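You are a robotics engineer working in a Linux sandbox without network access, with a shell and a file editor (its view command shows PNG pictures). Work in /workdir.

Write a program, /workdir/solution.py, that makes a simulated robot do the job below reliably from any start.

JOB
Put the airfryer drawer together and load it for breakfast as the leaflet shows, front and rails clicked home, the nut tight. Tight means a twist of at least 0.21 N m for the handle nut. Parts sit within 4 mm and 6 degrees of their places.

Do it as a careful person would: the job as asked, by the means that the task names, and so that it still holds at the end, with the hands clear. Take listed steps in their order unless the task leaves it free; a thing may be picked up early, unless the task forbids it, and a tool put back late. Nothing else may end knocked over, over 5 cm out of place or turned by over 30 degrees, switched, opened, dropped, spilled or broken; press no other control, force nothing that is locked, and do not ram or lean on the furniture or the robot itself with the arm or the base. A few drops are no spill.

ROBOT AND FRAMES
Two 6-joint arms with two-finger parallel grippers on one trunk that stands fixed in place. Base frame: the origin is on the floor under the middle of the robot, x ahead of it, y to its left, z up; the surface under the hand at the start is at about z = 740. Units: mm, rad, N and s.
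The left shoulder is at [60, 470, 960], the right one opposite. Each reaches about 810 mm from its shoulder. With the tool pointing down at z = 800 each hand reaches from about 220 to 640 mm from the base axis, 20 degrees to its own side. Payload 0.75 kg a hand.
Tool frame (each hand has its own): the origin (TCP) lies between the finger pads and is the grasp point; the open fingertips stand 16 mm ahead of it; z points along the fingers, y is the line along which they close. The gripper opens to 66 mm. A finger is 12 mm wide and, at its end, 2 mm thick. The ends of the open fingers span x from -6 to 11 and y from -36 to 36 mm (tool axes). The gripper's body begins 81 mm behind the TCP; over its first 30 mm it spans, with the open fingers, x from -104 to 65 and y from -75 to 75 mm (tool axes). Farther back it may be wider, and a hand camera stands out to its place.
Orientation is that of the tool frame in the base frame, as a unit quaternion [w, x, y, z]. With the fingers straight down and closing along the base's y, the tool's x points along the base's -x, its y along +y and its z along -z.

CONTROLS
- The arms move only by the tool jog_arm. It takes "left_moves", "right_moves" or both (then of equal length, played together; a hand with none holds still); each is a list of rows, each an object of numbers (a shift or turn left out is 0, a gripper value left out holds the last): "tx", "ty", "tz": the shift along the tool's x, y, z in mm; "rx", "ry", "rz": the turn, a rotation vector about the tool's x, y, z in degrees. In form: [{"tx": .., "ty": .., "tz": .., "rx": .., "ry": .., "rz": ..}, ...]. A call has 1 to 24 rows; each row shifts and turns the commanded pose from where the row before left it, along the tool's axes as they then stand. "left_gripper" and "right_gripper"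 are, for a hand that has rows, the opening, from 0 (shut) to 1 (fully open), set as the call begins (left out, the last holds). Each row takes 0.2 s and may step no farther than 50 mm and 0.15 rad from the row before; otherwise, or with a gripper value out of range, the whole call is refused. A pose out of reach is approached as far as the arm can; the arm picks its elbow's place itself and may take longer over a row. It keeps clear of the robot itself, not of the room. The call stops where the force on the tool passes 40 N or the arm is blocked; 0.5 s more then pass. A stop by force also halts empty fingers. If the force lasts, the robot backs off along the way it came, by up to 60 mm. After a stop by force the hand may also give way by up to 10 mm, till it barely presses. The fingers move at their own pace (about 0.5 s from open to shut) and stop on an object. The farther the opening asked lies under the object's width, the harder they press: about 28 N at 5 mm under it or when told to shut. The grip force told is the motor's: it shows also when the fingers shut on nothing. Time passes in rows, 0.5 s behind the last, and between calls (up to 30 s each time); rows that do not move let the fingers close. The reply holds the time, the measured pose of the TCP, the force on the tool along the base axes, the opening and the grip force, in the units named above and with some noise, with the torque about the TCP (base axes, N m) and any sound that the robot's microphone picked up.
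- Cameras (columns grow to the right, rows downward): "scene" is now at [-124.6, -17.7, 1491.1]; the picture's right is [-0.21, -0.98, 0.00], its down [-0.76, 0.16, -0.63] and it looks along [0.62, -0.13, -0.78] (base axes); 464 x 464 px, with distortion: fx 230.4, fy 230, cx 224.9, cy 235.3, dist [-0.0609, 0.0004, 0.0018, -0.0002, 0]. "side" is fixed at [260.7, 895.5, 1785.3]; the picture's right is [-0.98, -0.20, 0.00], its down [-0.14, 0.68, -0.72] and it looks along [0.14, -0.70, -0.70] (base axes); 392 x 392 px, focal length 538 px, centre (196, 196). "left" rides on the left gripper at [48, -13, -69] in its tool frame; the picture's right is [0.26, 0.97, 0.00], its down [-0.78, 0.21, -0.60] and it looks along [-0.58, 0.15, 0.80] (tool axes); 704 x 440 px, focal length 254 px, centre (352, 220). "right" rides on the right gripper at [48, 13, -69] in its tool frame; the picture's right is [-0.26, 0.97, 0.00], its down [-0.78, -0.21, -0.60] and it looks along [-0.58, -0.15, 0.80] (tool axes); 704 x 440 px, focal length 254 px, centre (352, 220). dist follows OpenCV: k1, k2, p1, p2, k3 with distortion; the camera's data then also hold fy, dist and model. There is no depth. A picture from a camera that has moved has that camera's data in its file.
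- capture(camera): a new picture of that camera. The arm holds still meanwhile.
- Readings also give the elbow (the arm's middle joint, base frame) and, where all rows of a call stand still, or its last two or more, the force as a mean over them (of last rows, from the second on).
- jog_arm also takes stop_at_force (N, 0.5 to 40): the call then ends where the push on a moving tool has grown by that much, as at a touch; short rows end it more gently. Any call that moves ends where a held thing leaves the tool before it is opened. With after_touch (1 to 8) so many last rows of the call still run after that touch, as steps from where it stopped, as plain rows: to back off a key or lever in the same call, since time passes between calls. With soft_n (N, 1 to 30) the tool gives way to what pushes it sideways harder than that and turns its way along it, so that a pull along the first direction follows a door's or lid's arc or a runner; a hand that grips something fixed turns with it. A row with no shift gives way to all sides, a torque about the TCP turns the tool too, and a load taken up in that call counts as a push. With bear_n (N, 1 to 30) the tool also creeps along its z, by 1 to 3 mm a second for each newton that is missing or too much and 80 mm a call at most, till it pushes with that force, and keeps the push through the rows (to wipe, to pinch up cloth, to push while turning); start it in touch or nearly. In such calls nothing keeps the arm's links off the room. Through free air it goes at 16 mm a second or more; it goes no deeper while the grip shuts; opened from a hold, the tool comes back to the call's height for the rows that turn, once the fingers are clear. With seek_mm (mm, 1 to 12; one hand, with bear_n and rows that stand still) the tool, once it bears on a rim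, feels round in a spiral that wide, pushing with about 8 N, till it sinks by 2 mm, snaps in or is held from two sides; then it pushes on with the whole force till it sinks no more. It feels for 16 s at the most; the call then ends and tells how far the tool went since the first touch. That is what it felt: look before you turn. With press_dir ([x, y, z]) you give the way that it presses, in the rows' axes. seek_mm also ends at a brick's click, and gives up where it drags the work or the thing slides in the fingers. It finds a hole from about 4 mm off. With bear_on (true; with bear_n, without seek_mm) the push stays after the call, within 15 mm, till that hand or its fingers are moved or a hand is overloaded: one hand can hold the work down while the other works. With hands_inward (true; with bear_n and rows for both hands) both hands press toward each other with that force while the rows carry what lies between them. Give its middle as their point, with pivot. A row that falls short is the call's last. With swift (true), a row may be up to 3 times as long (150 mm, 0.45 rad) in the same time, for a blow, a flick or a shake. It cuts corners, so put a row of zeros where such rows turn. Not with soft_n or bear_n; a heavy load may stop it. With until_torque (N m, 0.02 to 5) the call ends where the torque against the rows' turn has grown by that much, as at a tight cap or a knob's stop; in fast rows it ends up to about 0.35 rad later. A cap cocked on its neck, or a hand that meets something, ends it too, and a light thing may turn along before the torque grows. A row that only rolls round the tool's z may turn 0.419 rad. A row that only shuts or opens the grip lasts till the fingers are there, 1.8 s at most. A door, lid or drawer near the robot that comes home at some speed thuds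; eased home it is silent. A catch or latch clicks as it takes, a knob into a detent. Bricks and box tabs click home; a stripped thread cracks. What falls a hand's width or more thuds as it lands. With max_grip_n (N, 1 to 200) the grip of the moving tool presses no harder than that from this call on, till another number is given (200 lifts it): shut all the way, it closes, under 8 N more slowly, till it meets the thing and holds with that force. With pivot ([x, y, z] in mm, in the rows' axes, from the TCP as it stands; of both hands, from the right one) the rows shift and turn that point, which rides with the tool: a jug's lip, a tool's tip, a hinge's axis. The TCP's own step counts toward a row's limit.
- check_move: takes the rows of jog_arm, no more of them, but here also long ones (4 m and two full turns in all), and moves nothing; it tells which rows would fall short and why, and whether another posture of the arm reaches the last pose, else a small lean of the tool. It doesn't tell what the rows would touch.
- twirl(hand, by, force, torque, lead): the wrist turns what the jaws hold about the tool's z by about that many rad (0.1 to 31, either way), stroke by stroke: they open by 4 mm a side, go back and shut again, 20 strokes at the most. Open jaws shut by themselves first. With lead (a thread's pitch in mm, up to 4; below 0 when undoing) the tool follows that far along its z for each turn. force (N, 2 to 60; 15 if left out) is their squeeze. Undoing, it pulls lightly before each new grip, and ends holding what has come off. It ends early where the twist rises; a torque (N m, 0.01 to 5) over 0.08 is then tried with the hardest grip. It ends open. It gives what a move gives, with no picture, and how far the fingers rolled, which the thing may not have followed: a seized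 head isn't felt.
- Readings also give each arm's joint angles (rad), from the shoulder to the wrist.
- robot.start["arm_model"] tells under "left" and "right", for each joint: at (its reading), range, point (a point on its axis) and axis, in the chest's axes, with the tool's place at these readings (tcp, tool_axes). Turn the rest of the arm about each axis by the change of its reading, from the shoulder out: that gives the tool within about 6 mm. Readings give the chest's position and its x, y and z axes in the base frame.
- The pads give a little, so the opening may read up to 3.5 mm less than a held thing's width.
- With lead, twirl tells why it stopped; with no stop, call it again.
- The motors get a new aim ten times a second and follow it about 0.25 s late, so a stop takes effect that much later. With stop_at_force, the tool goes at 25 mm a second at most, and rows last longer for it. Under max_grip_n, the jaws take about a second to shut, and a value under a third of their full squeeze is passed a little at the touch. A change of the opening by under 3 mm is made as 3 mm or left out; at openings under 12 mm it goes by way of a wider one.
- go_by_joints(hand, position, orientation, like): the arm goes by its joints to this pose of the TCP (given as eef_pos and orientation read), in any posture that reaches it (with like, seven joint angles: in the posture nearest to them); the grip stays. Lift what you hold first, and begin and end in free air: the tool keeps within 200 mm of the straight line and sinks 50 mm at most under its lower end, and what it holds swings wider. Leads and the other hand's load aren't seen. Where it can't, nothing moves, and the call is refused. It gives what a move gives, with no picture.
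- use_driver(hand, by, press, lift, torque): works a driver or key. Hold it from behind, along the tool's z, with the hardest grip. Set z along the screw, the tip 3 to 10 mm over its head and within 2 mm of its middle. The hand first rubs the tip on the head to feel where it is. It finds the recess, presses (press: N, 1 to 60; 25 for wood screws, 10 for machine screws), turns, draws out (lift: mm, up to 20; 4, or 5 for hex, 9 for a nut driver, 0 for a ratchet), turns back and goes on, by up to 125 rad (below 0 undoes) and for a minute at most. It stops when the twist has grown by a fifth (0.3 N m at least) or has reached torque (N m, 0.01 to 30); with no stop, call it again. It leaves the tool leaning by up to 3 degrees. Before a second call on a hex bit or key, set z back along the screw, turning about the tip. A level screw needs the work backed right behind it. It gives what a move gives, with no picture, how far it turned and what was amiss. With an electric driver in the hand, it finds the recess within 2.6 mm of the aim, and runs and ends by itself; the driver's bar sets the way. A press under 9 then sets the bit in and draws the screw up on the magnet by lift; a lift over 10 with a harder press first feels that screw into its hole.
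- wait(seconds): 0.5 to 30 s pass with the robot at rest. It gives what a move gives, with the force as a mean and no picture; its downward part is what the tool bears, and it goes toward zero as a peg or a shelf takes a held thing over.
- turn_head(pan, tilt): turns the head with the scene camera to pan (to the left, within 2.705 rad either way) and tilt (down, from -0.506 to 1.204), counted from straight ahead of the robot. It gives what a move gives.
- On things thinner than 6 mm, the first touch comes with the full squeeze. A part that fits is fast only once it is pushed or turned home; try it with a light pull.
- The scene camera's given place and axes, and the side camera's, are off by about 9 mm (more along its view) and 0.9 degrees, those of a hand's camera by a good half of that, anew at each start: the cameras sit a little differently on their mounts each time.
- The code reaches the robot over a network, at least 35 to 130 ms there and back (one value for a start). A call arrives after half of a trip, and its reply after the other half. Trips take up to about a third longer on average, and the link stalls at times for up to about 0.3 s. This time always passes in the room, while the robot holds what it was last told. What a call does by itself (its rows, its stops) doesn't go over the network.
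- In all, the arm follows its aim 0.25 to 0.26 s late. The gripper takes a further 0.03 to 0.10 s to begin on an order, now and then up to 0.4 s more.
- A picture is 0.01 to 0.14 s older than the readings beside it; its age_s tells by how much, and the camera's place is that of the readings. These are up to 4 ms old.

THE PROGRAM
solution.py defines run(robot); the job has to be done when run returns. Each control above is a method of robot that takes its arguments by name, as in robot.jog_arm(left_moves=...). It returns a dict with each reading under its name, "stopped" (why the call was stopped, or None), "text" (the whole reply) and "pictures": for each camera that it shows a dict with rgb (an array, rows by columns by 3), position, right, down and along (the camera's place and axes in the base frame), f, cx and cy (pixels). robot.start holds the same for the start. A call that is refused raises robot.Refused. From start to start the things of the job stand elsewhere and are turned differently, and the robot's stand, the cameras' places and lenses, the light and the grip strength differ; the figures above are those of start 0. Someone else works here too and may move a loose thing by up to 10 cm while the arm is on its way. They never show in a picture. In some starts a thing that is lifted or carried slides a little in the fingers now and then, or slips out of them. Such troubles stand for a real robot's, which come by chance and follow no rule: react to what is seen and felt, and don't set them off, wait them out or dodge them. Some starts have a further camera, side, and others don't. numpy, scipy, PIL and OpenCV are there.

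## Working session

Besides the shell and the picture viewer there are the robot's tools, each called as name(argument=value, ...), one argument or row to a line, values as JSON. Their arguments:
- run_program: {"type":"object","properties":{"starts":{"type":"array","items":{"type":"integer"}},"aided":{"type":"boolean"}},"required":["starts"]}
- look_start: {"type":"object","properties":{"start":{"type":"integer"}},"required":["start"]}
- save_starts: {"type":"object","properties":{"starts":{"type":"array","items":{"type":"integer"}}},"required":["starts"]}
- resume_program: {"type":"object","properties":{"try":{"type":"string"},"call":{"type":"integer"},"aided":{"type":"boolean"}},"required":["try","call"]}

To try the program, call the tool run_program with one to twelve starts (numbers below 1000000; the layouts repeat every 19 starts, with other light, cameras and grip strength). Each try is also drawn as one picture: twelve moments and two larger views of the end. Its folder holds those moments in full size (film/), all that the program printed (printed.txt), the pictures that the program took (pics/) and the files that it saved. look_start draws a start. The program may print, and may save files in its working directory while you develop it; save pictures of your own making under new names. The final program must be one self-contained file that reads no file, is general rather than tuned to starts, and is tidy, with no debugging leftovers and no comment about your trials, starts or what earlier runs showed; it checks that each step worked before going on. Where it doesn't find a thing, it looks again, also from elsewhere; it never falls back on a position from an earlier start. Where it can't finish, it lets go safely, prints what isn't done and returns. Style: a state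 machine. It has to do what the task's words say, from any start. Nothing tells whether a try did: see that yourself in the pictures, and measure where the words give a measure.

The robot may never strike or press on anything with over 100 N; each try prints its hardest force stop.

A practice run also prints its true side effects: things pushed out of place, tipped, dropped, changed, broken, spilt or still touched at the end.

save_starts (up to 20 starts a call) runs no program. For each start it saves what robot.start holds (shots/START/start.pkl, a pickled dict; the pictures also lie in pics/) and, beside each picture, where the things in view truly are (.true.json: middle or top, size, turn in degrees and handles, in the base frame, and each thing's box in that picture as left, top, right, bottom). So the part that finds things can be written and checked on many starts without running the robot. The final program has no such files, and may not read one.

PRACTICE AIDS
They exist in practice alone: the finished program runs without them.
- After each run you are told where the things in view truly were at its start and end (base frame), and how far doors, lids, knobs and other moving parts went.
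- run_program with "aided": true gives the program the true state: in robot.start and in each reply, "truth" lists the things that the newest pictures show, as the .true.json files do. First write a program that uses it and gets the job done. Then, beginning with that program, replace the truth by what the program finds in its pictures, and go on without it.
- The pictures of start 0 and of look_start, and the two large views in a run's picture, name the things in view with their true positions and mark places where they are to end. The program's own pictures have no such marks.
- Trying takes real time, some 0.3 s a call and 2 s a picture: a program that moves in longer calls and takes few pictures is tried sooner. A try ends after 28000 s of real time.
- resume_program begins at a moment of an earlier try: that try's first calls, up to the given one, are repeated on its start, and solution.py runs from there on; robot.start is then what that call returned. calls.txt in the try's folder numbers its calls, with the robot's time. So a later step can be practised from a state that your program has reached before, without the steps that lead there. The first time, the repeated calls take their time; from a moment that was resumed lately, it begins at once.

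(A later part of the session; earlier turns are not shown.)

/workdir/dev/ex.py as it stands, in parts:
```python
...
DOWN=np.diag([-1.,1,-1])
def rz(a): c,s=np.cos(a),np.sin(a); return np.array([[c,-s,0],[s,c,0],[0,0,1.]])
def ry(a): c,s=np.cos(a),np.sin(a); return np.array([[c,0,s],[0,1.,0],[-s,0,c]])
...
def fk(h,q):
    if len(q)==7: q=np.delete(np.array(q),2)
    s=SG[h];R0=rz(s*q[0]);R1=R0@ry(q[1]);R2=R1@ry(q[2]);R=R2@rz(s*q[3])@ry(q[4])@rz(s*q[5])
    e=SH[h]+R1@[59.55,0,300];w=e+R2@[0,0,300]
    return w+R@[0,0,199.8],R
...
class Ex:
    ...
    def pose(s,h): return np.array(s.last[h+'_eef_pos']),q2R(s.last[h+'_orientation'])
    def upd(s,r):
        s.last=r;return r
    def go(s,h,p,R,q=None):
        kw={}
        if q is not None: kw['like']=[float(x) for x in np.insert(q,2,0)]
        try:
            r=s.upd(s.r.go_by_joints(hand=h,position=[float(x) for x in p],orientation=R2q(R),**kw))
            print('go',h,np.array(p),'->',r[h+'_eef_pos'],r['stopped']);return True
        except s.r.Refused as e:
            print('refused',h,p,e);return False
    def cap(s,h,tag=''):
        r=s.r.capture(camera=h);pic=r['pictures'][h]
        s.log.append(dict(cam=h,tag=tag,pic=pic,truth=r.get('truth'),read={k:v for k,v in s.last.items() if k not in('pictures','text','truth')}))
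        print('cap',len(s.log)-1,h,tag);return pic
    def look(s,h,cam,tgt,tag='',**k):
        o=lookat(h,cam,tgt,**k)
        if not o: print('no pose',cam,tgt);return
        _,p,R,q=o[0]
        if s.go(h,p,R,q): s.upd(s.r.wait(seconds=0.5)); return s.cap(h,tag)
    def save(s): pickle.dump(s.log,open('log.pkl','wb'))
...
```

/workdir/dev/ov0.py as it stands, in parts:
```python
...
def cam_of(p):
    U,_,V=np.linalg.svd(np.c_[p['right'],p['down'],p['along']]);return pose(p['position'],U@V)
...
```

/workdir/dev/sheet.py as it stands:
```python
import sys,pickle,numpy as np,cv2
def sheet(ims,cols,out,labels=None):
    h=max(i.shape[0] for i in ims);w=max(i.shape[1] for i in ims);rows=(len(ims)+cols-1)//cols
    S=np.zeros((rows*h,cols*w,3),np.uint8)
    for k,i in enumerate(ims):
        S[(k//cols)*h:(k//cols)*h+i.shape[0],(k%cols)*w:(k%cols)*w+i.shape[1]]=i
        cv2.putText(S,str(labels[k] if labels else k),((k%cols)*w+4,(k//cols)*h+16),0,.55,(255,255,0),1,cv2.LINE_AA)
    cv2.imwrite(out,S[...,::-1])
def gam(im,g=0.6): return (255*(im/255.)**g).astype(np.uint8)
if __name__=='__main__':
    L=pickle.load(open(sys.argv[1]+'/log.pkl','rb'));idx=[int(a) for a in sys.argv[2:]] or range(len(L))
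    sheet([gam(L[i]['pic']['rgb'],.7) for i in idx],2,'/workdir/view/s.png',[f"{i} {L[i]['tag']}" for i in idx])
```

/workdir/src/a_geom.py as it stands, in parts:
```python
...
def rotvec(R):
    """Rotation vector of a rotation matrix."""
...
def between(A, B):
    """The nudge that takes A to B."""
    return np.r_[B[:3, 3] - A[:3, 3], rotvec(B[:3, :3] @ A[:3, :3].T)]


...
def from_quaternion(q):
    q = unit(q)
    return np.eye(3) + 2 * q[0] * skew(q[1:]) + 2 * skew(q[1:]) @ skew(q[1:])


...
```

View /workdir/view/s.png

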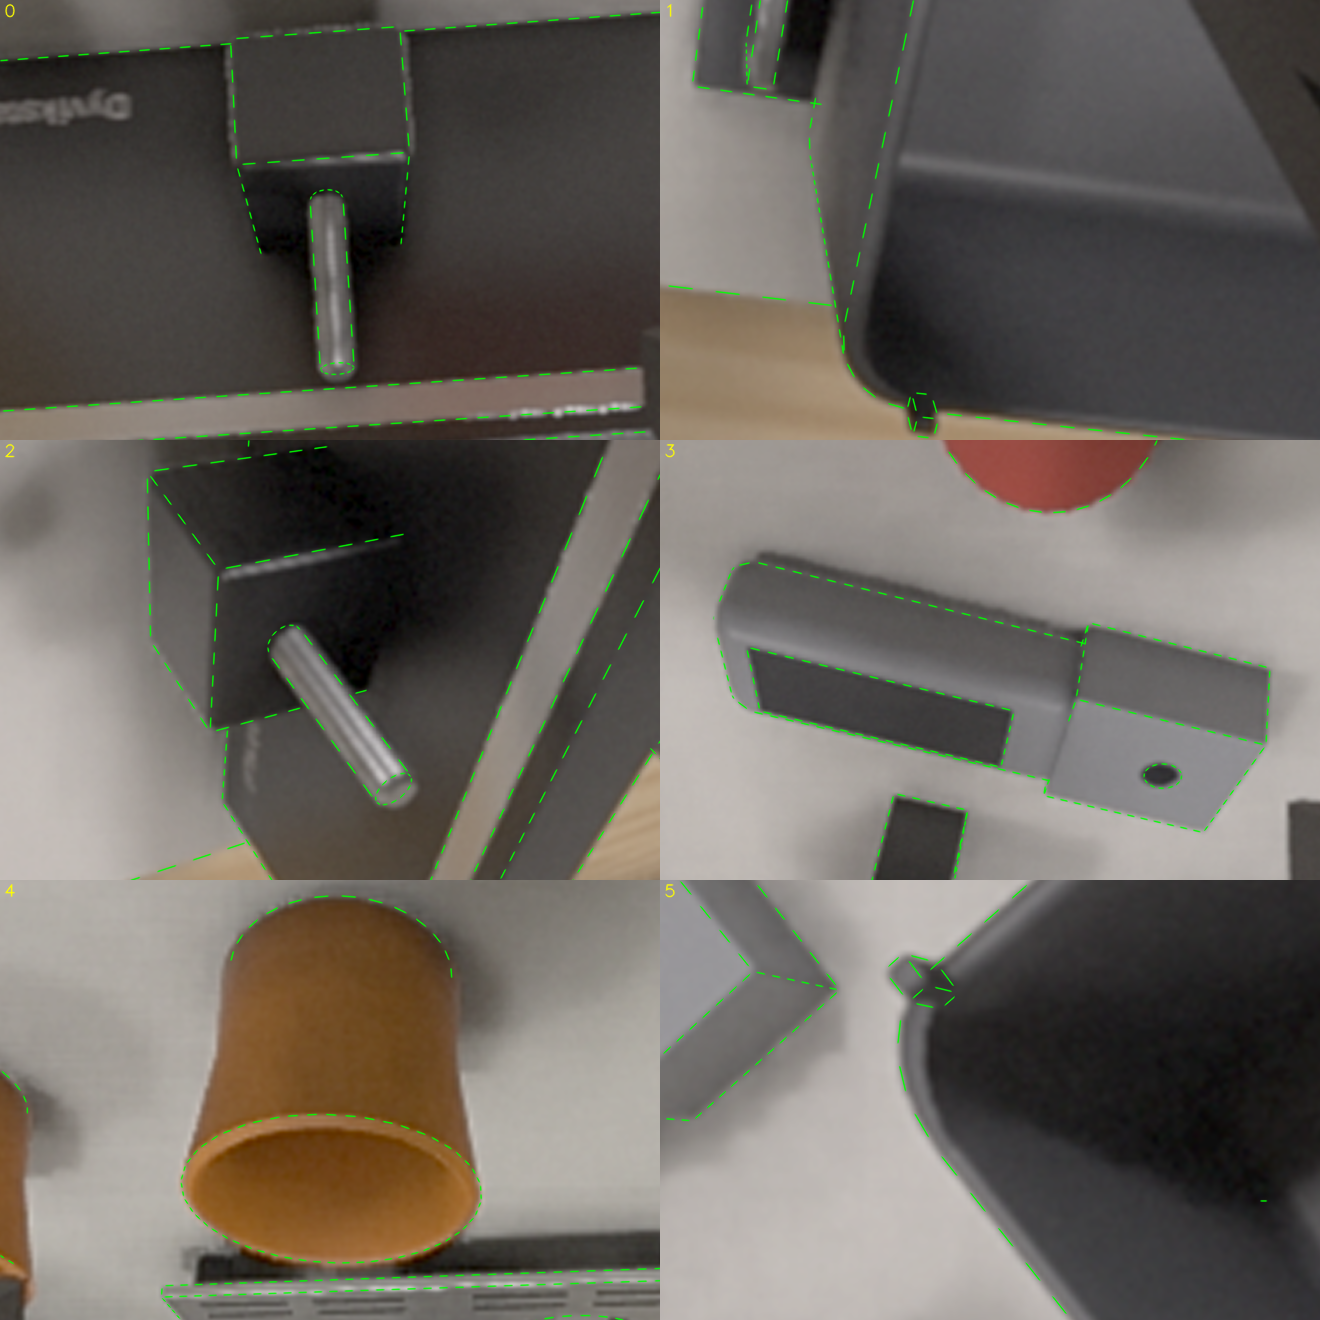

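```bash
cd /workdir/dev; cat > kin1.py <<'EOF'
from ov0 import *
import ex
from scipy.optimize import least_squares
p,W,Cs=pickle.load(open('fit1.pkl','rb'))
rows=[]
for l,C in zip(L,Cs):
    h=l['cam']
    if h!='right':continue
    r=l['read'];Tt=pose(r[h+'_eef_pos'],from_quaternion(r[h+'_orientation']));q=np.delete(np.array(r[h+'_joint angles']),2);Tf=pose(*ex.fk(h,q))
    Cr=cam_of(l['pic']);M=inv(Tt)@Cr;E=inv(Cr)@C
    d=between(Tf,Tt)
    print(q,'fk',d[:3],'mount',M[:3,3],'err(cam)',E[:3,3],rotvec(E[:3,:3])/DEG,r[h+'_wrist_force'])
    rows.append((q,Cr,C,M))
M0=rows[0][3]
def frames(q):
    R0=rz(q[0]);R1=R0@ry(q[1]);R2=R1@ry(q[2]);R3=R2@rz(q[3]);R4=R3@ry(q[4]);R5=R4@rz(q[5]);s=np.array([60,-470,960.]);e=s+R1@[59.55,0,300];w=e+R2@[0,0,300]
    ax=[UP,R0[:,1],R1[:,1],R2[:,2],R3[:,1],R4[:,2]];pt=[s,s,e,w,w,w]
    ms=[(1,.79,s+R1@[20,0,200]),(2,.32,e+R2@[0,0,105]),(3,.41,e+R2@[0,0,250]),(4,.12,w+R4@[0,0,45]),(5,.42,w+R5@[-5,0,90]),(5,.17,w+R5@[0,0,150])]
    tau=np.array([sum(np.cross(c-pt[j],[0,0,-9.81*m])@ax[j] for k,m,c in ms if k>=j)/1000 for j in range(6)])
    return pose(w+R5@[0,0,199.8],R5),tau
def res(x,mode):
    out=[]
    for q,Cr,C,M in rows:
        T,tau=frames(q);dq=x[:6].copy()
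        if mode>=1:dq+=x[12:18]*tau*.01
        if mode>=2:dq+=x[18:24]*np.tanh(tau/.02)
        T2=frames(q+dq)[0];Cp=T2@inv(T)@Cr@pose(x[6:9],rot(x[9:12]));d=between(Cp,C);out.append(np.r_[d[:3],d[3:]*200])
    return np.r_[np.concatenate(out),x[:6],x[12:18]*.01,x[18:24],x[6:9]*.01,x[9:12]*5]
for mode in(0,1,2):
    s=least_squares(res,np.zeros(24),args=(mode,),loss='soft_l1');r=s.fun[:6*len(rows)].reshape(-1,6)
    print(mode,'off',s.x[:6]/DEG,'cam',s.x[6:9],s.x[9:12]/DEG,'k',s.x[12:18],'bl',s.x[18:]/DEG,'rms',r[:,:3].std(0),r[:,3:].std(0)/200/DEG)
print(np.c_[r[:,:3],r[:,3:]/200/DEG,[frames(x[0])[1] for x in rows]])
EOF
python3 kin1.py
```

```text
[ 0.41  0.56  1.44  0.32  1.06 -1.49] fk [-0.35  0.07  0.04] mount [ 48.57  12.48 -69.21] err(cam) [ 0.57 -1.31  8.43] [ 0.96 -0.49  1.53] [2.3, 1.4, 2.8]
[ 0.46  0.32  1.88  0.35  0.53 -0.99] fk [-0.05 -0.01 -0.19] mount [ 48.23  12.46 -69.09] err(cam) [ 1.38 -1.78  9.37] [ 0.7  -0.43  1.09] [1.0, 1.5, 4.2]
[ 0.58  0.33  1.84 -0.15  0.58  0.59] fk [ 0.11 -0.53  0.24] mount [ 47.57  12.21 -69.03] err(cam) [ 1.9  -2.07  9.06] [-0.12 -1.63  0.34] [2.7, 1.5, 2.7]
[ 0.46  0.92  0.77  0.14  1.65 -0.01] fk [-0.19  0.21 -0.11] mount [ 47.88  11.52 -69.06] err(cam) [ 2.17 -1.22  7.61] [ 0.32 -2.58  0.86] [11.8, 7.0, 1.3]
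[-0.09  0.56  1.69  0.9   1.19 -2.38] fk [ 0.25 -0.06  0.34] mount [ 48.39  12.7  -69.43] err(cam) [ 1.53 -2.31 10.02] [0.22 0.11 2.28] [1.7, 0.6, 3.5]
[ 0.04  0.3   2.11  1.19  0.57 -1.29] fk [0.17 0.4  0.21] mount [ 47.58  12.18 -69.2 ] err(cam) [ 4.42 -3.27  9.32] [ 0.89 -0.41  1.19] [2.4, -0.6, 4.5]
[0.24 0.74 1.14 0.17 1.46 0.08] fk [0.29 0.32 0.18] mount [ 47.47  12.03 -69.28] err(cam) [ 2.41 -1.51  8.04] [ 0.25 -2.65  0.62] [4.7, -0.4, 2.1]
[ 0.5   0.36  1.8  -0.44  0.81  1.11] fk [-0.01  0.33  0.24] mount [ 47.27  12.32 -68.89] err(cam) [ 1.88 -1.59  9.2 ] [-0.98 -1.59  0.51] [-0.8, -0.5, 3.2]
[0.28 0.29 1.98 0.14 0.47 0.67] fk [ 0.12 -0.46  0.57] mount [ 47.41  12.04 -69.02] err(cam) [ 2.47 -4.1   8.6 ] [-0.18 -1.72  0.14] [2.4, 0.1, 3.6]
[0.51 0.41 1.9  0.07 0.96 0.16] fk [-0.25  0.27  0.13] mount [ 47.98  12.   -69.08] err(cam) [ 0.88 -1.46  7.92] [ 0.08 -1.95  0.37] [3.2, 1.6, 1.3]
[ 0.95  0.09  2.46 -1.09  0.56  1.41] fk [0.31 0.33 0.52] mount [ 48.16  12.25 -68.94] err(cam) [ 1.16  0.15 11.11] [-1.15 -1.37  0.69] [2.0, 1.4, 4.6]
[ 0.17  0.18  2.3   0.85  0.76 -2.29] fk [-0.2  -0.21  0.51] mount [ 48.47  12.25 -69.46] err(cam) [ 1.43 -1.48 10.27] [0.02 0.23 1.79] [0.3, 0.2, 3.5]
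[ 0.77  0.5   1.76 -0.31  1.27  2.01] fk [-0.04 -0.33  0.25] mount [ 47.07  13.   -68.94] err(cam) [ 2.92 -1.01  7.83] [-1.68 -1.2   1.43] [1.2, 1.5, 3.6]
[0.84 0.72 1.34 0.08 1.22 0.32] fk [0.23 0.03 0.23] mount [ 47.87  12.14 -68.98] err(cam) [ 1.39 -0.94  7.56] [-0.04 -2.24  0.44] [2.5, 3.4, 3.4]
[ 1.3   0.41  1.91 -0.88  0.9   1.39] fk [-0.4   0.29 -0.18] mount [ 47.83  12.18 -68.8 ] err(cam) [1.77 1.57 9.9 ] [-1.23 -1.47  1.07] [0.7, 1.8, 3.7]
[ 0.53  0.33  2.07  1.    0.72 -1.83] fk [ 0.09 -0.22 -0.34] mount [ 48.72  12.21 -69.71] err(cam) [ 2.63 -1.12  9.88] [0.53 0.1  1.74] [-0.9, -0.7, 2.2]
[ 0.85  0.83  1.15  0.15  1.49 -2.  ] fk [-0.42  0.38  0.1 ] mount [ 48.23  13.14 -68.98] err(cam) [ 1.28 -0.6   5.87] [ 0.75 -0.54  2.18] [2.3, 3.1, 3.6]
[ 0.92  0.23  2.22 -0.23  0.14  0.22] fk [-0.25 -0.09  0.01] mount [ 48.05  12.04 -69.3 ] err(cam) [ 1.83 -1.55  8.26] [ 0.6  -0.91  0.73] [-0.9, 2.4, 2.8]
[-0.04  0.44  1.74  0.07  1.1  -0.04] fk [-0.1  -0.25 -0.04] mount [ 47.22  12.06 -69.2 ] err(cam) [ 2.32 -1.11  8.11] [ 0.34 -2.35  0.42] [2.0, 0.4, 3.3]
[ 0.01 -0.12  2.6   0.38  0.03 -0.56] fk [0.19 0.14 0.2 ] mount [ 48.04  12.26 -68.99] err(cam) [ 2.39 -9.42 -2.54] [-0.64 -0.24  0.77] [-0.8, -1.8, 2.1]
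[-0.31  0.5   1.76  0.55  1.22 -2.08] fk [ 0.11 -0.28  0.35] mount [ 48.57  12.19 -69.19] err(cam) [ 1.51 -0.65  9.33] [ 0.91 -0.2   2.17] [3.2, -0.1, 2.1]
[0.59 0.94 0.53 0.15 1.71 0.83] fk [-0.25  0.58  0.32] mount [ 47.5   11.95 -69.28] err(cam) [ 2.09 -2.4   8.58] [-0.88 -2.65  0.94] [15.0, 9.8, 0.4]
[ 0.95  0.62  1.23 -0.51  1.21  0.06] fk [-0.1  -0.29  0.32] mount [ 48.1   12.16 -68.56] err(cam) [-0.28  2.38  4.59] [ 0.58 -2.21  0.96] [10.6, 13.5, -0.8]
[ 0.47  0.46  1.49  0.48  0.95 -0.32] fk [ 0.19 -0.3  -0.21] mount [ 47.95  11.96 -69.52] err(cam) [ 2.4  -2.23  8.62] [ 0.89 -1.7   0.6 ] [7.4, 5.3, -3.2]
0 off [  0.35   0.36  -0.62  -1.16   1.09 -10.6 ] cam [10.08 -0.69  8.82] [-0.19 -7.97 10.44] k [0. 0. 0. 0. 0. 0.] bl [0. 0. 0. 0. 0. 0.] rms [2.83 0.59 1.36] [0.13 0.29 0.09]
1 off [ 0.36  0.61 -0.45 -1.17  1.11 -8.77] cam [ 8.6  -0.85  8.59] [-0.19 -6.88  8.97] k [ 0.   -0.06 -0.13 -0.06  0.02 11.44] bl [0. 0. 0. 0. 0. 0.] rms [2.78 0.56 1.19] [0.15 0.33 0.09]
2 off [ 0.36  0.29 -0.18 -1.16  1.13 -8.01] cam [ 7.98 -1.03  8.5 ] [-0.17 -6.43  8.36] k [ 0.   -0.05 -0.19 -0.21 -0.73 -5.26] bl [-0.    0.29 -0.18  0.02  0.1   0.2 ] rms [2.81 0.55 1.19] [0.15 0.32 0.09]
[[  1.    -0.25  -0.43   0.11   0.07   0.04   0.     7.1    3.19  -0.18   0.04  -0.  ]
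 [  0.54  -0.64  -0.61   0.14   0.03   0.07   0.     5.81   3.07  -0.11   0.25  -0.  ]
 [  0.17  -0.14  -0.47  -0.03  -0.02   0.03   0.     5.92   3.1    0.05   0.27   0.  ]
 [  0.75   0.5    0.02  -0.02   0.14   0.04   0.     8.5    3.3   -0.09  -0.11   0.  ]
 [  0.57   0.    -0.31  -0.03   0.06  -0.08   0.     6.54   2.62  -0.39  -0.28  -0.  ]
 [ -0.22   0.78  -0.09  -0.2   -0.05  -0.08   0.     5.23   2.59  -0.23  -0.13   0.01]
 [  0.5    0.75  -0.23  -0.16   0.16   0.01   0.     7.78   3.15  -0.1   -0.11   0.  ]
 [ -0.01  -0.23  -0.69   0.02  -0.11   0.17   0.     5.99   2.99   0.19   0.08  -0.  ]
 [  0.24   1.    -0.64  -0.28  -0.    -0.04   0.     5.49   2.89  -0.02   0.27   0.01]
 [ -0.43  -0.23   0.19   0.1   -0.08   0.03   0.     5.69   2.45  -0.02  -0.07   0.  ]
 [  0.37  -0.89  -0.15   0.24  -0.03   0.03   0.     3.64   2.11   0.18  -0.15  -0.01]
 [  0.03   0.22  -0.26   0.04  -0.03   0.     0.     4.18   2.15  -0.23  -0.18  -0.  ]
 [  0.66   0.27   0.39  -0.01   0.18  -0.04   0.     6.06   2.4    0.17  -0.27  -0.01]
 [  0.41   0.02   0.74  -0.04   0.17   0.07   0.     7.51   2.96  -0.04  -0.07   0.  ]
 [  0.94  -0.57   1.33   0.23   0.2    0.03   0.     5.82   2.58   0.3   -0.16  -0.01]
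 [ -0.02  -0.02   0.56   0.05   0.12   0.02   0.     5.32   2.5   -0.26  -0.14   0.  ]
 [  1.4   -0.03   1.03   0.12   0.18  -0.03   0.     7.87   2.93  -0.11  -0.22   0.  ]
 [ -0.28  -0.57   0.85   0.17   0.21   0.12   0.     4.86   2.56   0.01   0.36  -0.  ]
 [  0.14   1.07  -0.16  -0.21   0.07  -0.06   0.     6.1    2.75  -0.04  -0.07   0.  ]
 [-13.46   0.22  -3.98  -0.3   -1.37   0.12   0.     2.83   2.53  -0.01   0.39  -0.  ]
 [  0.41   0.98   0.43  -0.19   0.09  -0.04   0.     6.11   2.46  -0.27  -0.26   0.  ]
 [  1.33   0.86  -0.35  -0.19   0.15   0.     0.     8.66   3.39  -0.09  -0.01   0.  ]
 [ -0.63  -0.1    3.35  -0.02   0.5   -0.3    0.     7.57   3.39   0.29   0.05  -0.01]
 [  0.38   0.53  -0.12  -0.11   0.02  -0.03   0.     6.85   3.38  -0.24   0.13   0.01]]
```

```bash
cd /workdir; cat > solution.py <<'EOF'
import sys; sys.path.insert(0,'/workdir/dev')
from ex import *
def run(robot):
    e=Ex(robot)
    e.go('left',[330,300,1000],DOWN)
    # fingers against the wall
    e.go('right',[450,-400,1150],ry(-80*D)@DOWN)
    e.go('left',[450,400,1150],ry(-80*D)@DOWN)
    for g in (1,.75,.5,.25,0.):
        e.upd(robot.jog_arm(right_moves=[{'tz':0}]*3,left_moves=[{'tz':0}]*3,right_gripper=g,left_gripper=g))
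        print(e.last['right_grip_width'],e.last['left_grip_width'])
        e.cap('right',f'open {g}');e.cap('left',f'open {g}')
    e.upd(robot.jog_arm(right_moves=[{'tz':0}]*3,left_moves=[{'tz':0}]*3,right_gripper=.5,left_gripper=1))
    if robot.start['left_eef_pos'][0]==284.3:
        for yaw in (0,90,180):
            e.go('left',[300,300,1000],DOWN)
            e.go('right',[330,-60,900],rz((yaw-90)*D)@DOWN)
            e.look('left',[330,140,1010],[330,-60,925],f'hand {yaw}',pref=lambda p,R,q:abs(q[3])*.5+abs(q[5])*.3)
        e.go('left',[330,300,1000],DOWN)
        e.go('right',[420,-200,900],DOWN)
        for ax in ('tx','ty','tz','rz','rx'):
            for seq in ([1]*6,[-1]*10,[3]*3,[-3]*3):
                out=[]
                for d in seq:
                    p0,R0=e.pose('right');q0=np.array(e.last['right_joint angles'])
                    e.upd(robot.jog_arm(right_moves=[{ax:d*(1 if ax[0]=='t' else .5)}]))
                    p1,R1=e.pose('right');out.append(np.r_[R0.T@(p1-p0),Rot.from_matrix(R0.T@R1).as_rotvec()/D])
                out=np.array(out);k=['tx','ty','tz','rx','ry','rz'].index(ax)
                print(ax,seq[0],out[:,k],'sum',out.sum(0),e.last['right_wrist_force'])
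    e.save()
EOF
```

```text
(no output)
```

run_program(
  starts=[0,1,2,3,4,5,6,7],
)

```text
start 0: the program ran to its end; ended at 125 s after 144 calls; force stops 0; side effects: none; picture: runs/006_start0/film.png
truly, at the start (base frame, mm): fryer pan middle [495.0, -111.0, 789.0], turned -90.0 degrees; drawer handle middle [365.0, -280.0, 757.0], turned -90.0 degrees; crisper plate middle [535.0, 117.0, 773.0], turned -19.0 degrees; teal egg mould middle [280.0, 211.0, 768.0], turned -127.0 degrees; orange egg mould middle [352.0, 76.0, 768.0], turned -170.0 degrees; orange egg mould middle [360.0, 167.0, 768.0], turned 88.0 degrees; teal egg mould middle [411.0, 311.0, 768.0], turned 70.0 degrees; sausage spit middle [436.0, -404.0, 763.0], turned -90.0 degrees; sausage spit middle [436.0, -444.0, 763.0], turned -90.0 degrees; sausage spit middle [436.0, -484.0, 763.0], turned -90.0 degrees; sausage spit middle [436.0, -524.0, 763.0], turned -90.0 degrees; drawer front middle [500.0, -304.0, 790.0], turned -90.0 degrees; handle nut middle [308.0, -280.0, 755.0], turned -90.0 degrees; notched rail middle [365.0, -100.0, 761.0], turned -90.0 degrees; notched rail middle [322.0, -116.0, 753.0], turned 82.0 degrees; white kitchen board middle [440.0, -120.0, 755.0], turned -90.0 degrees
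truly, at the end (base frame, mm): fryer pan middle [495.0, -111.0, 789.0], turned -90.0 degrees; drawer handle middle [365.0, -280.0, 757.0], turned -90.0 degrees; crisper plate middle [535.0, 117.0, 773.0], turned -19.0 degrees; teal egg mould middle [280.0, 211.0, 768.0], turned -127.0 degrees; orange egg mould middle [352.0, 76.0, 768.0], turned -170.0 degrees; orange egg mould middle [360.0, 167.0, 768.0], turned 88.0 degrees; teal egg mould middle [411.0, 311.0, 768.0], turned 70.0 degrees; sausage spit middle [436.0, -404.0, 763.0], turned -90.0 degrees; sausage spit middle [436.0, -444.0, 763.0], turned -90.0 degrees; sausage spit middle [436.0, -484.0, 763.0], turned -90.0 degrees; sausage spit middle [436.0, -524.0, 763.0], turned -90.0 degrees; drawer front middle [500.0, -304.0, 790.0], turned -90.0 degrees; handle nut middle [308.0, -280.0, 755.0], turned -90.0 degrees; notched rail middle [365.0, -100.0, 761.0], turned -90.0 degrees; notched rail middle [322.0, -116.0, 753.0], turned 82.0 degrees; white kitchen board middle [440.0, -120.0, 755.0], turned -90.0 degrees
 62.1, 993.6] None
cap 10 left hand 0
go left [ 300  300 1000] -> [296.5, 301.5, 989.4] None
go right [330 -60 900] -> [328.2, -64.7, 891.1] None
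go left [303.33  60.37 996.55] -> [306.0, 62.2, 993.6] None
cap 11 left hand 90
go left [ 300  300 1000] -> [296.2, 301.5, 989.6] None
go right [330 -60 900] -> [329.1, -63.0, 891.1] None
refused left [303.33  60.37 996.55] it found no way there; nothing moved
go left [ 330  300 1000] -> [324.9, 301.4, 993.7] None
go right [ 420 -200  900] -> [417.3, -200.4, 885.6] None
tx 1 [0.02 0.89 0.7  0.3  1.7  0.6 ] sum [ 4.21 -2.6  -0.05 -0.12 -0.11  0.57] [10.1, 7.0, -1.2]
tx -1 [ 0.4   0.1   0.6   0.01 -0.38 -1.16 -0.77 -1.1  -1.76 -0.7 ] sum [-4.76  1.19 -5.93 -0.34 -0.34 -0.  ] [-9.9, -6.4, -1.3]
tx 3 [-0.4   1.86  2.55] sum [ 4.   -1.03  5.29  0.34  0.34  0.  ] [10.9, 6.9, -2.0]
tx -3 [ 1.6  -2.3  -2.86] sum [-3.56  0.89 -5.51 -0.34 -0.34  0.  ] [-10.6, -6.4, -0.8]
ty 1 [-0.    0.6   0.1   0.31  0.29  1.21] sum [-3.3   2.51  0.2   0.11 -0.    0.  ] [-8.5, -7.5, -0.8]
ty -1 [ 0.2   0.1  -0.    0.1   0.1  -0.19 -1.7  -0.29 -1.38 -0.7 ] sum [-0.35 -3.76  2.65  0.12 -0.   -0.11] [7.0, 5.8, -0.2]
ty 3 [-0.2   0.3   3.15] sum [ 0.86  3.25 -2.45 -0.12  0.    0.11] [-8.1, -7.5, -0.6]
ty -3 [ 0.3  -0.48 -3.67] sum [-0.16 -3.85  3.45  0.11  0.11  0.  ] [8.9, 7.0, -1.0]
tz 1 [0.5  0.09 0.09 0.51 0.8  0.5 ] sum [-1.24  0.04  2.48 -0.46 -0.46 -0.12] [4.6, 3.8, 2.7]
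tz -1 [ 0.01 -0.2  -0.08  0.01  0.12 -0.18 -0.08  0.02 -0.18 -1.12] sum [ 3.55 -2.94 -1.68  0.8   1.15  0.11] [-3.5, -1.5, -4.4]
tz 3 [-0.24 -0.16  0.57] sum [-3.4   2.11  0.16 -0.69 -1.03 -0.11] [5.6, 5.2, 2.4]
tz -3 [ 0.02 -0.16 -0.05] sum [ 3.3  -2.51 -0.19  0.69  1.03  0.11] [-0.7, 0.1, -5.9]
rz 1 [0.11 0.69 0.   0.69 0.8  0.23] sum [-0.69  0.64 -3.04 -0.04  0.03  2.52] [3.2, 1.3, -3.2]
rz -1 [ 0.   -0.11 -0.69 -0.34 -0.91 -0.58 -0.34 -0.23 -0.69 -0.34] sum [-0.54  0.55 -0.74 -0.29 -0.15 -4.24] [-0.3, -0.3, -2.1]
rz 3 [0.69 1.38 1.95] sum [-1.21 -0.31 -0.13  0.06 -0.31  4.01] [-0.2, -0.6, -2.1]
rz -3 [-1.38 -1.38 -1.25] sum [ 0.24 -0.04 -0.4   0.06  0.09 -4.01] [0.4, 0.2, -2.2]
rx 1 [0.12 0.8  0.23 0.11 0.58 0.57] sum [ 0.21 -3.18 -4.62  2.42 -0.31 -0.2 ] [-9.5, -8.2, -1.5]
rx -1 [-0.22 -0.46 -0.69 -0.23 -0.46 -0.11 -0.81 -0.46 -0.46 -0.11] sum [-0.56  4.58  5.71 -4.02  0.5  -0.38] [6.4, 5.7, -1.2]
rx 3 [0.92 1.38 1.03] sum [ 0.9  -4.01 -5.88  3.33 -0.62  0.51] [-10.0, -6.6, -0.3]
rx -3 [-0.92 -1.38 -1.26] sum [-0.97  4.82  5.88 -3.56  0.51 -0.27] [9.7, 8.4, -0.7]

start 1: the program ran to its end; ended at 16 s after 19 calls; force stops 0; side effects: none; picture: runs/006_start1/film.png
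truly, at the start (base frame, mm): fryer pan middle [545.0, -61.0, 789.0], turned -90.0 degrees; drawer handle middle [415.0, -230.0, 757.0], turned -90.0 degrees; crisper plate middle [559.0, 236.0, 773.0], turned 88.0 degrees; teal egg mould middle [330.0, 223.0, 768.0], turned 18.0 degrees; orange egg mould middle [330.0, 355.0, 768.0], turned 148.0 degrees; orange egg mould middle [406.0, 274.0, 768.0], turned -96.0 degrees; teal egg mould middle [504.0, 490.0, 760.0], turned 124.0 degrees; sausage spit middle [486.0, -355.0, 763.0], turned -90.0 degrees; sausage spit middle [486.0, -395.0, 763.0], turned -90.0 degrees; sausage spit middle [486.0, -435.0, 763.0], turned -90.0 degrees; sausage spit middle [486.0, -475.0, 763.0], turned -90.0 degrees; drawer front middle [550.0, -254.0, 790.0], turned -90.0 degrees; handle nut middle [371.0, -212.0, 755.0], turned -100.0 degrees; notched rail middle [415.0, -50.0, 761.0], turned -90.0 degrees; notched rail middle [363.0, -50.0, 761.0], turned -90.0 degrees; white kitchen board middle [490.0, -70.0, 755.0], turned -90.0 degrees
truly, at the end (base frame, mm): fryer pan middle [545.0, -61.0, 789.0], turned -90.0 degrees; drawer handle middle [415.0, -230.0, 757.0], turned -90.0 degrees; crisper plate middle [559.0, 236.0, 773.0], turned 88.0 degrees; teal egg mould middle [330.0, 223.0, 768.0], turned 18.0 degrees; orange egg mould middle [330.0, 355.0, 768.0], turned 148.0 degrees; orange egg mould middle [406.0, 274.0, 768.0], turned -96.0 degrees; teal egg mould middle [504.0, 490.0, 760.0], turned 124.0 degrees; sausage spit middle [486.0, -355.0, 763.0], turned -90.0 degrees; sausage spit middle [486.0, -395.0, 763.0], turned -90.0 degrees; sausage spit middle [486.0, -435.0, 763.0], turned -90.0 degrees; sausage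 spit middle [486.0, -475.0, 763.0], turned -90.0 degrees; drawer front middle [550.0, -254.0, 790.0], turned -90.0 degrees; handle nut middle [371.0, -212.0, 755.0], turned -100.0 degrees; notched rail middle [415.0, -50.0, 761.0], turned -90.0 degrees; notched rail middle [363.0, -50.0, 761.0], turned -90.0 degrees
go left [ 330  300 1000] -> [330.0, 298.7, 993.3] None
go right [ 450 -400 1150] -> [451.6, -398.0, 1143.4] None
go left [ 450  400 1150] -> [451.7, 397.8, 1142.9] None
66.0 66.0
cap 0 right open 1
cap 1 left open 1
50.0 50.0
cap 2 right open 0.75
cap 3 left open 0.75
33.0 33.0
cap 4 right open 0.5
cap 5 left open 0.5
17.0 16.0
cap 6 right open 0.25
cap 7 left open 0.25
0.0 0.0
cap 8 right open 0.0
cap 9 left open 0.0

start 2: the program ran to its end; ended at 18 s after 19 calls; force stops 0; side effects: none; picture: runs/006_start2/film.png
truly, at the start (base frame, mm): fryer pan middle [588.0, -123.0, 789.0], turned 131.0 degrees; drawer handle middle [416.0, -290.0, 757.0], turned -88.0 degrees; crisper plate middle [599.0, 175.0, 769.0], turned 176.0 degrees; teal egg mould middle [322.0, 49.0, 768.0], turned -21.0 degrees; orange egg mould middle [321.0, 221.0, 768.0], turned -70.0 degrees; orange egg mould middle [475.0, 300.0, 768.0], turned -176.0 degrees; teal egg mould middle [479.0, 380.0, 760.0], turned 146.0 degrees; sausage spit middle [491.0, -413.0, 763.0], turned -88.0 degrees; sausage spit middle [493.0, -453.0, 763.0], turned -88.0 degrees; sausage spit middle [494.0, -493.0, 763.0], turned -88.0 degrees; sausage spit middle [495.0, -533.0, 763.0], turned -88.0 degrees; drawer front middle [552.0, -310.0, 790.0], turned -88.0 degrees; handle nut middle [343.0, -303.0, 755.0], turned 43.0 degrees; notched rail middle [411.0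, -110.0, 761.0], turned -88.0 degrees; notched rail middle [359.0, -112.0, 761.0], turned -88.0 degrees; white kitchen board middle [486.0, -128.0, 755.0], turned -88.0 degrees
truly, at the end (base frame, mm): fryer pan middle [588.0, -123.0, 789.0], turned 131.0 degrees; drawer handle middle [416.0, -290.0, 757.0], turned -88.0 degrees; crisper plate middle [599.0, 175.0, 769.0], turned 176.0 degrees; teal egg mould middle [322.0, 49.0, 768.0], turned -21.0 degrees; orange egg mould middle [321.0, 221.0, 768.0], turned -70.0 degrees; orange egg mould middle [475.0, 300.0, 768.0], turned -176.0 degrees; teal egg mould middle [479.0, 380.0, 760.0], turned 146.0 degrees; sausage spit middle [491.0, -413.0, 763.0], turned -88.0 degrees; sausage spit middle [493.0, -453.0, 763.0], turned -88.0 degrees; sausage spit middle [494.0, -493.0, 763.0], turned -88.0 degrees; sausage spit middle [495.0, -533.0, 763.0], turned -88.0 degrees; drawer front middle [552.0, -310.0, 790.0], turned -88.0 degrees; handle nut middle [343.0, -303.0, 755.0], turned 43.0 degrees; notched rail middle [411.0, -110.0, 761.0], turned -88.0 degrees; notched rail middle [359.0, -112.0, 761.0], turned -88.0 degrees
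go left [ 330  300 1000] -> [329.9, 298.5, 993.1] None
go right [ 450 -400 1150] -> [452.8, -399.9, 1143.1] None
go left [ 450  400 1150] -> [452.0, 397.7, 1142.4] None
66.1 66.1
cap 0 right open 1
cap 1 left open 1
50.0 50.0
cap 2 right open 0.75
cap 3 left open 0.75
32.9 32.9
cap 4 right open 0.5
cap 5 left open 0.5
16.9 16.0
cap 6 right open 0.25
cap 7 left open 0.25
0.0 0.0
cap 8 right open 0.0
cap 9 left open 0.0

start 3: the program ran to its end; ended at 18 s after 19 calls; force stops 0; side effects: none; picture: runs/006_start3/film.png
truly, at the start (base frame, mm): fryer pan middle [623.0, -132.0, 789.0], turned 96.0 degrees; drawer handle middle [315.0, -375.0, 755.0], turned 106.0 degrees; crisper plate middle [589.0, 145.0, 773.0], turned 146.0 degrees; teal egg mould middle [360.0, 281.0, 768.0], turned 158.0 degrees; orange egg mould middle [327.0, 155.0, 768.0], turned 35.0 degrees; orange egg mould middle [409.0, 185.0, 768.0], turned 164.0 degrees; teal egg mould middle [482.0, 335.0, 768.0], turned -140.0 degrees; sausage spit middle [486.0, -398.0, 763.0], turned -90.0 degrees; sausage spit middle [486.0, -438.0, 763.0], turned -90.0 degrees; sausage spit middle [486.0, -478.0, 763.0], turned -90.0 degrees; sausage spit middle [486.0, -518.0, 763.0], turned -90.0 degrees; drawer front middle [550.0, -297.0, 790.0], turned -90.0 degrees; handle nut middle [358.0, -273.0, 755.0], turned -90.0 degrees; notched rail middle [414.0, -93.0, 761.0], turned -90.0 degrees; notched rail middle [355.0, -78.0, 753.0], turned -100.0 degrees; white kitchen board middle [489.0, -113.0, 755.0], turned -90.0 degrees
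truly, at the end (base frame, mm): fryer pan middle [623.0, -132.0, 789.0], turned 96.0 degrees; drawer handle middle [315.0, -375.0, 755.0], turned 106.0 degrees; crisper plate middle [589.0, 145.0, 773.0], turned 146.0 degrees; teal egg mould middle [360.0, 281.0, 768.0], turned 158.0 degrees; orange egg mould middle [327.0, 155.0, 768.0], turned 35.0 degrees; orange egg mould middle [409.0, 185.0, 768.0], turned 164.0 degrees; teal egg mould middle [482.0, 335.0, 768.0], turned -140.0 degrees; sausage spit middle [486.0, -398.0, 763.0], turned -90.0 degrees; sausage spit middle [486.0, -438.0, 763.0], turned -90.0 degrees; sausage spit middle [486.0, -478.0, 763.0], turned -90.0 degrees; sausage spit middle [486.0, -518.0, 763.0], turned -90.0 degrees; drawer front middle [550.0, -297.0, 790.0], turned -90.0 degrees; handle nut middle [358.0, -273.0, 755.0], turned -90.0 degrees; notched rail middle [414.0, -93.0, 761.0], turned -90.0 degrees; notched rail middle [355.0, -78.0, 753.0], turned -100.0 degrees
go left [ 330  300 1000] -> [328.8, 298.1, 993.2] None
go right [ 450 -400 1150] -> [452.2, -397.3, 1142.9] None
go left [ 450  400 1150] -> [451.5, 398.0, 1141.8] None
65.9 65.9
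cap 0 right open 1
cap 1 left open 1
50.0 50.0
cap 2 right open 0.75
cap 3 left open 0.75
33.1 33.1
cap 4 right open 0.5
cap 5 left open 0.5
16.9 16.0
cap 6 right open 0.25
cap 7 left open 0.25
0.0 0.0
cap 8 right open 0.0
cap 9 left open 0.0

start 4: the program ran to its end; ended at 17 s after 19 calls; force stops 0; side effects: none; picture: runs/006_start4/film.png
truly, at the start (base frame, mm): fryer pan middle [495.0, -111.0, 789.0], turned -90.0 degrees; drawer handle middle [365.0, -280.0, 757.0], turned -90.0 degrees; crisper plate middle [545.0, 127.0, 773.0], turned -69.0 degrees; teal egg mould middle [277.0, 242.0, 768.0], turned 124.0 degrees; orange egg mould middle [298.0, 123.0, 768.0], turned -108.0 degrees; orange egg mould middle [355.0, 205.0, 768.0], turned -90.0 degrees; teal egg mould middle [472.0, 381.0, 760.0], turned -95.0 degrees; sausage spit middle [436.0, -404.0, 763.0], turned -90.0 degrees; sausage spit middle [436.0, -444.0, 763.0], turned -90.0 degrees; sausage spit middle [436.0, -484.0, 763.0], turned -90.0 degrees; sausage spit middle [436.0, -524.0, 763.0], turned -90.0 degrees; drawer front middle [500.0, -304.0, 790.0], turned -90.0 degrees; handle nut middle [308.0, -280.0, 755.0], turned -90.0 degrees; notched rail middle [365.0, -100.0, 761.0], turned -90.0 degrees; notched rail middle [313.0, -100.0, 761.0], turned -90.0 degrees; white kitchen board middle [440.0, -120.0, 755.0], turned -90.0 degrees
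truly, at the end (base frame, mm): fryer pan middle [495.0, -111.0, 789.0], turned -90.0 degrees; drawer handle middle [365.0, -280.0, 757.0], turned -90.0 degrees; crisper plate middle [545.0, 127.0, 773.0], turned -69.0 degrees; teal egg mould middle [277.0, 242.0, 768.0], turned 124.0 degrees; orange egg mould middle [298.0, 123.0, 768.0], turned -108.0 degrees; orange egg mould middle [355.0, 205.0, 768.0], turned -90.0 degrees; teal egg mould middle [472.0, 381.0, 760.0], turned -95.0 degrees; sausage spit middle [436.0, -404.0, 763.0], turned -90.0 degrees; sausage spit middle [436.0, -444.0, 763.0], turned -90.0 degrees; sausage spit middle [436.0, -484.0, 763.0], turned -90.0 degrees; sausage spit middle [436.0, -524.0, 763.0], turned -90.0 degrees; drawer front middle [500.0, -304.0, 790.0], turned -90.0 degrees; handle nut middle [308.0, -280.0, 755.0], turned -90.0 degrees; notched rail middle [365.0, -100.0, 761.0], turned -90.0 degrees; notched rail middle [313.0, -100.0, 761.0], turned -90.0 degrees; orange t-shirt middle [634.0, 554.0, 775.0], its own corners (two of the hem, then the upper outer ends) [[693.0, 579.0, 741.0], [643.0, 532.0, 741.0], [528.0, 565.0, 741.0], [609.0, 593.0, 741.0]], the middle of its top edge [618.0, 575.0, 817.0], 17% lying open
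go left [ 330  300 1000] -> [329.2, 298.5, 993.3] None
go right [ 450 -400 1150] -> [452.0, -397.6, 1142.7] None
go left [ 450  400 1150] -> [452.1, 397.7, 1142.5] None
66.0 66.0
cap 0 right open 1
cap 1 left open 1
49.9 49.9
cap 2 right open 0.75
cap 3 left open 0.75
32.9 32.9
cap 4 right open 0.5
cap 5 left open 0.5
17.0 17.0
cap 6 right open 0.25
cap 7 left open 0.25
0.0 0.0
cap 8 right open 0.0
cap 9 left open 0.0

start 5: the program ran to its end; ended at 16 s after 19 calls; force stops 0; side effects: none; picture: runs/006_start5/film.png
truly, at the start (base frame, mm): fryer pan middle [538.0, -15.0, 789.0], turned 178.0 degrees; drawer handle middle [437.0, -258.0, 757.0], turned -4.0 degrees; crisper plate middle [570.0, 361.0, 769.0], turned -29.0 degrees; teal egg mould middle [466.0, 156.0, 768.0], turned -66.0 degrees; orange egg mould middle [325.0, 323.0, 768.0], turned 121.0 degrees; orange egg mould middle [401.0, 306.0, 768.0], turned -91.0 degrees; teal egg mould middle [402.0, 386.0, 768.0], turned -91.0 degrees; sausage spit middle [476.0, -304.0, 763.0], turned -91.0 degrees; sausage spit middle [475.0, -344.0, 763.0], turned -91.0 degrees; sausage spit middle [475.0, -384.0, 763.0], turned -91.0 degrees; sausage spit middle [474.0, -424.0, 763.0], turned -91.0 degrees; drawer front middle [541.0, -204.0, 790.0], turned -91.0 degrees; handle nut middle [330.0, -175.0, 755.0], turned 89.0 degrees; notched rail middle [408.0, 1.0, 761.0], turned -91.0 degrees; notched rail middle [343.0, 5.0, 753.0], turned -90.0 degrees; white kitchen board middle [482.0, -20.0, 755.0], turned -91.0 degrees
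truly, at the end (base frame, mm): fryer pan middle [538.0, -15.0, 789.0], turned 178.0 degrees; drawer handle middle [437.0, -258.0, 757.0], turned -4.0 degrees; crisper plate middle [570.0, 361.0, 769.0], turned -29.0 degrees; teal egg mould middle [466.0, 156.0, 768.0], turned -66.0 degrees; orange egg mould middle [325.0, 323.0, 768.0], turned 121.0 degrees; orange egg mould middle [401.0, 306.0, 768.0], turned -91.0 degrees; teal egg mould middle [402.0, 386.0, 768.0], turned -91.0 degrees; sausage spit middle [476.0, -304.0, 763.0], turned -91.0 degrees; sausage spit middle [475.0, -344.0, 763.0], turned -91.0 degrees; sausage spit middle [475.0, -384.0, 763.0], turned -91.0 degrees; sausage spit middle [474.0, -424.0, 763.0], turned -91.0 degrees; drawer front middle [541.0, -204.0, 790.0], turned -91.0 degrees; handle nut middle [330.0, -175.0, 755.0], turned 89.0 degrees; notched rail middle [408.0, 1.0, 761.0], turned -91.0 degrees; notched rail middle [343.0, 5.0, 753.0], turned -90.0 degrees
go left [ 330  300 1000] -> [330.0, 299.1, 993.7] None
go right [ 450 -400 1150] -> [452.0, -397.1, 1142.6] None
go left [ 450  400 1150] -> [452.2, 398.3, 1142.7] None
66.0 66.0
cap 0 right open 1
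cap 1 left open 1
49.9 49.9
cap 2 right open 0.75
cap 3 left open 0.75
33.0 33.0
cap 4 right open 0.5
cap 5 left open 0.5
16.1 16.1
cap 6 right open 0.25
cap 7 left open 0.25
0.0 0.0
cap 8 right open 0.0
cap 9 left open 0.0

start 6: the program ran to its end; ended at 16 s after 19 calls; force stops 0; side effects: none; picture: runs/006_start6/film.png
truly, at the start (base frame, mm): fryer pan middle [558.0, -153.0, 789.0], turned -86.0 degrees; drawer handle middle [404.0, -287.0, 757.0], turned -89.0 degrees; crisper plate middle [584.0, 121.0, 773.0], turned 152.0 degrees; teal egg mould middle [393.0, 85.0, 768.0], turned -9.0 degrees; orange egg mould middle [326.0, 31.0, 768.0], turned -97.0 degrees; orange egg mould middle [459.0, 333.0, 766.0], turned -20.0 degrees; teal egg mould middle [520.0, 368.0, 760.0], turned -153.0 degrees; sausage spit middle [477.0, -410.0, 763.0], turned -89.0 degrees; sausage spit middle [478.0, -450.0, 763.0], turned -89.0 degrees; sausage spit middle [478.0, -490.0, 763.0], turned -89.0 degrees; sausage spit middle [479.0, -530.0, 763.0], turned -89.0 degrees; drawer front middle [539.0, -309.0, 790.0], turned -89.0 degrees; handle nut middle [355.0, -296.0, 755.0], turned 78.0 degrees; notched rail middle [401.0, -107.0, 761.0], turned -89.0 degrees; notched rail middle [349.0, -108.0, 761.0], turned -89.0 degrees; white kitchen board middle [476.0, -126.0, 755.0], turned -89.0 degrees
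truly, at the end (base frame, mm): fryer pan middle [558.0, -153.0, 789.0], turned -86.0 degrees; drawer handle middle [404.0, -287.0, 757.0], turned -89.0 degrees; crisper plate middle [584.0, 121.0, 773.0], turned 152.0 degrees; teal egg mould middle [393.0, 85.0, 768.0], turned -9.0 degrees; orange egg mould middle [326.0, 31.0, 768.0], turned -97.0 degrees; orange egg mould middle [459.0, 333.0, 766.0], turned -20.0 degrees; teal egg mould middle [520.0, 368.0, 760.0], turned -153.0 degrees; sausage spit middle [477.0, -410.0, 763.0], turned -89.0 degrees; sausage spit middle [478.0, -450.0, 763.0], turned -89.0 degrees; sausage spit middle [478.0, -490.0, 763.0], turned -89.0 degrees; sausage spit middle [479.0, -530.0, 763.0], turned -89.0 degrees; drawer front middle [539.0, -309.0, 790.0], turned -89.0 degrees; handle nut middle [355.0, -296.0, 755.0], turned 78.0 degrees; notched rail middle [401.0, -107.0, 761.0], turned -89.0 degrees; notched rail middle [349.0, -108.0, 761.0], turned -89.0 degrees
go left [ 330  300 1000] -> [330.0, 298.5, 992.9] None
go right [ 450 -400 1150] -> [451.8, -397.6, 1142.2] None
go left [ 450  400 1150] -> [452.6, 398.0, 1143.1] None
66.0 66.0
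cap 0 right open 1
cap 1 left open 1
50.0 50.0
cap 2 right open 0.75
cap 3 left open 0.75
33.0 33.0
cap 4 right open 0.5
cap 5 left open 0.5
17.0 17.0
cap 6 right open 0.25
cap 7 left open 0.25
0.0 0.0
cap 8 right open 0.0
cap 9 left open 0.0

start 7: the program ran to its end; ended at 16 s after 19 calls; force stops 0; side effects: none; picture: runs/006_start7/film.png
truly, at the start (base frame, mm): fryer pan middle [590.0, -210.0, 789.0], turned -163.0 degrees; drawer handle middle [415.0, -330.0, 757.0], turned -90.0 degrees; crisper plate middle [623.0, 112.0, 769.0], turned -105.0 degrees; teal egg mould middle [386.0, 294.0, 765.0], turned -38.0 degrees; orange egg mould middle [315.0, 60.0, 766.0], turned 121.0 degrees; orange egg mould middle [485.0, 294.0, 765.0], turned -70.0 degrees; teal egg mould middle [407.0, 151.0, 768.0], turned -33.0 degrees; sausage spit middle [486.0, -455.0, 763.0], turned -90.0 degrees; sausage spit middle [486.0, -495.0, 763.0], turned -90.0 degrees; sausage spit middle [486.0, -535.0, 763.0], turned -90.0 degrees; sausage spit middle [486.0, -575.0, 763.0], turned -90.0 degrees; drawer front middle [550.0, -354.0, 790.0], turned -90.0 degrees; handle nut middle [358.0, -330.0, 755.0], turned -90.0 degrees; notched rail middle [403.0, -139.0, 753.0], turned 87.0 degrees; notched rail middle [363.0, -150.0, 761.0], turned -90.0 degrees; white kitchen board middle [490.0, -170.0, 755.0], turned -90.0 degrees
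truly, at the end (base frame, mm): fryer pan middle [590.0, -210.0, 789.0], turned -163.0 degrees; drawer handle middle [415.0, -330.0, 757.0], turned -90.0 degrees; crisper plate middle [623.0, 112.0, 769.0], turned -105.0 degrees; teal egg mould middle [386.0, 294.0, 765.0], turned -38.0 degrees; orange egg mould middle [315.0, 60.0, 766.0], turned 121.0 degrees; orange egg mould middle [485.0, 294.0, 765.0], turned -70.0 degrees; teal egg mould middle [407.0, 151.0, 768.0], turned -33.0 degrees; sausage spit middle [486.0, -455.0, 763.0], turned -90.0 degrees; sausage spit middle [486.0, -495.0, 763.0], turned -90.0 degrees; sausage spit middle [486.0, -535.0, 763.0], turned -90.0 degrees; sausage spit middle [486.0, -575.0, 763.0], turned -90.0 degrees; drawer front middle [550.0, -354.0, 790.0], turned -90.0 degrees; handle nut middle [358.0, -330.0, 755.0], turned -90.0 degrees; notched rail middle [403.0, -139.0, 753.0], turned 87.0 degrees; notched rail middle [363.0, -150.0, 761.0], turned -90.0 degrees
go left [ 330  300 1000] -> [329.3, 298.3, 992.9] None
go right [ 450 -400 1150] -> [451.6, -397.6, 1143.4] None
go left [ 450  400 1150] -> [451.6, 397.4, 1142.4] None
65.9 65.9
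cap 0 right open 1
cap 1 left open 1
50.0 50.0
cap 2 right open 0.75
cap 3 left open 0.75
32.9 32.9
cap 4 right open 0.5
cap 5 left open 0.5
17.0 17.0
cap 6 right open 0.25
cap 7 left open 0.25
0.0 0.0
cap 8 right open 0.0
cap 9 left open 0.0
```

```bash
cd /workdir; python3 dev/sheet.py runs/006_start0 0 4 6 8 10 11
```

```text
(no output)
```

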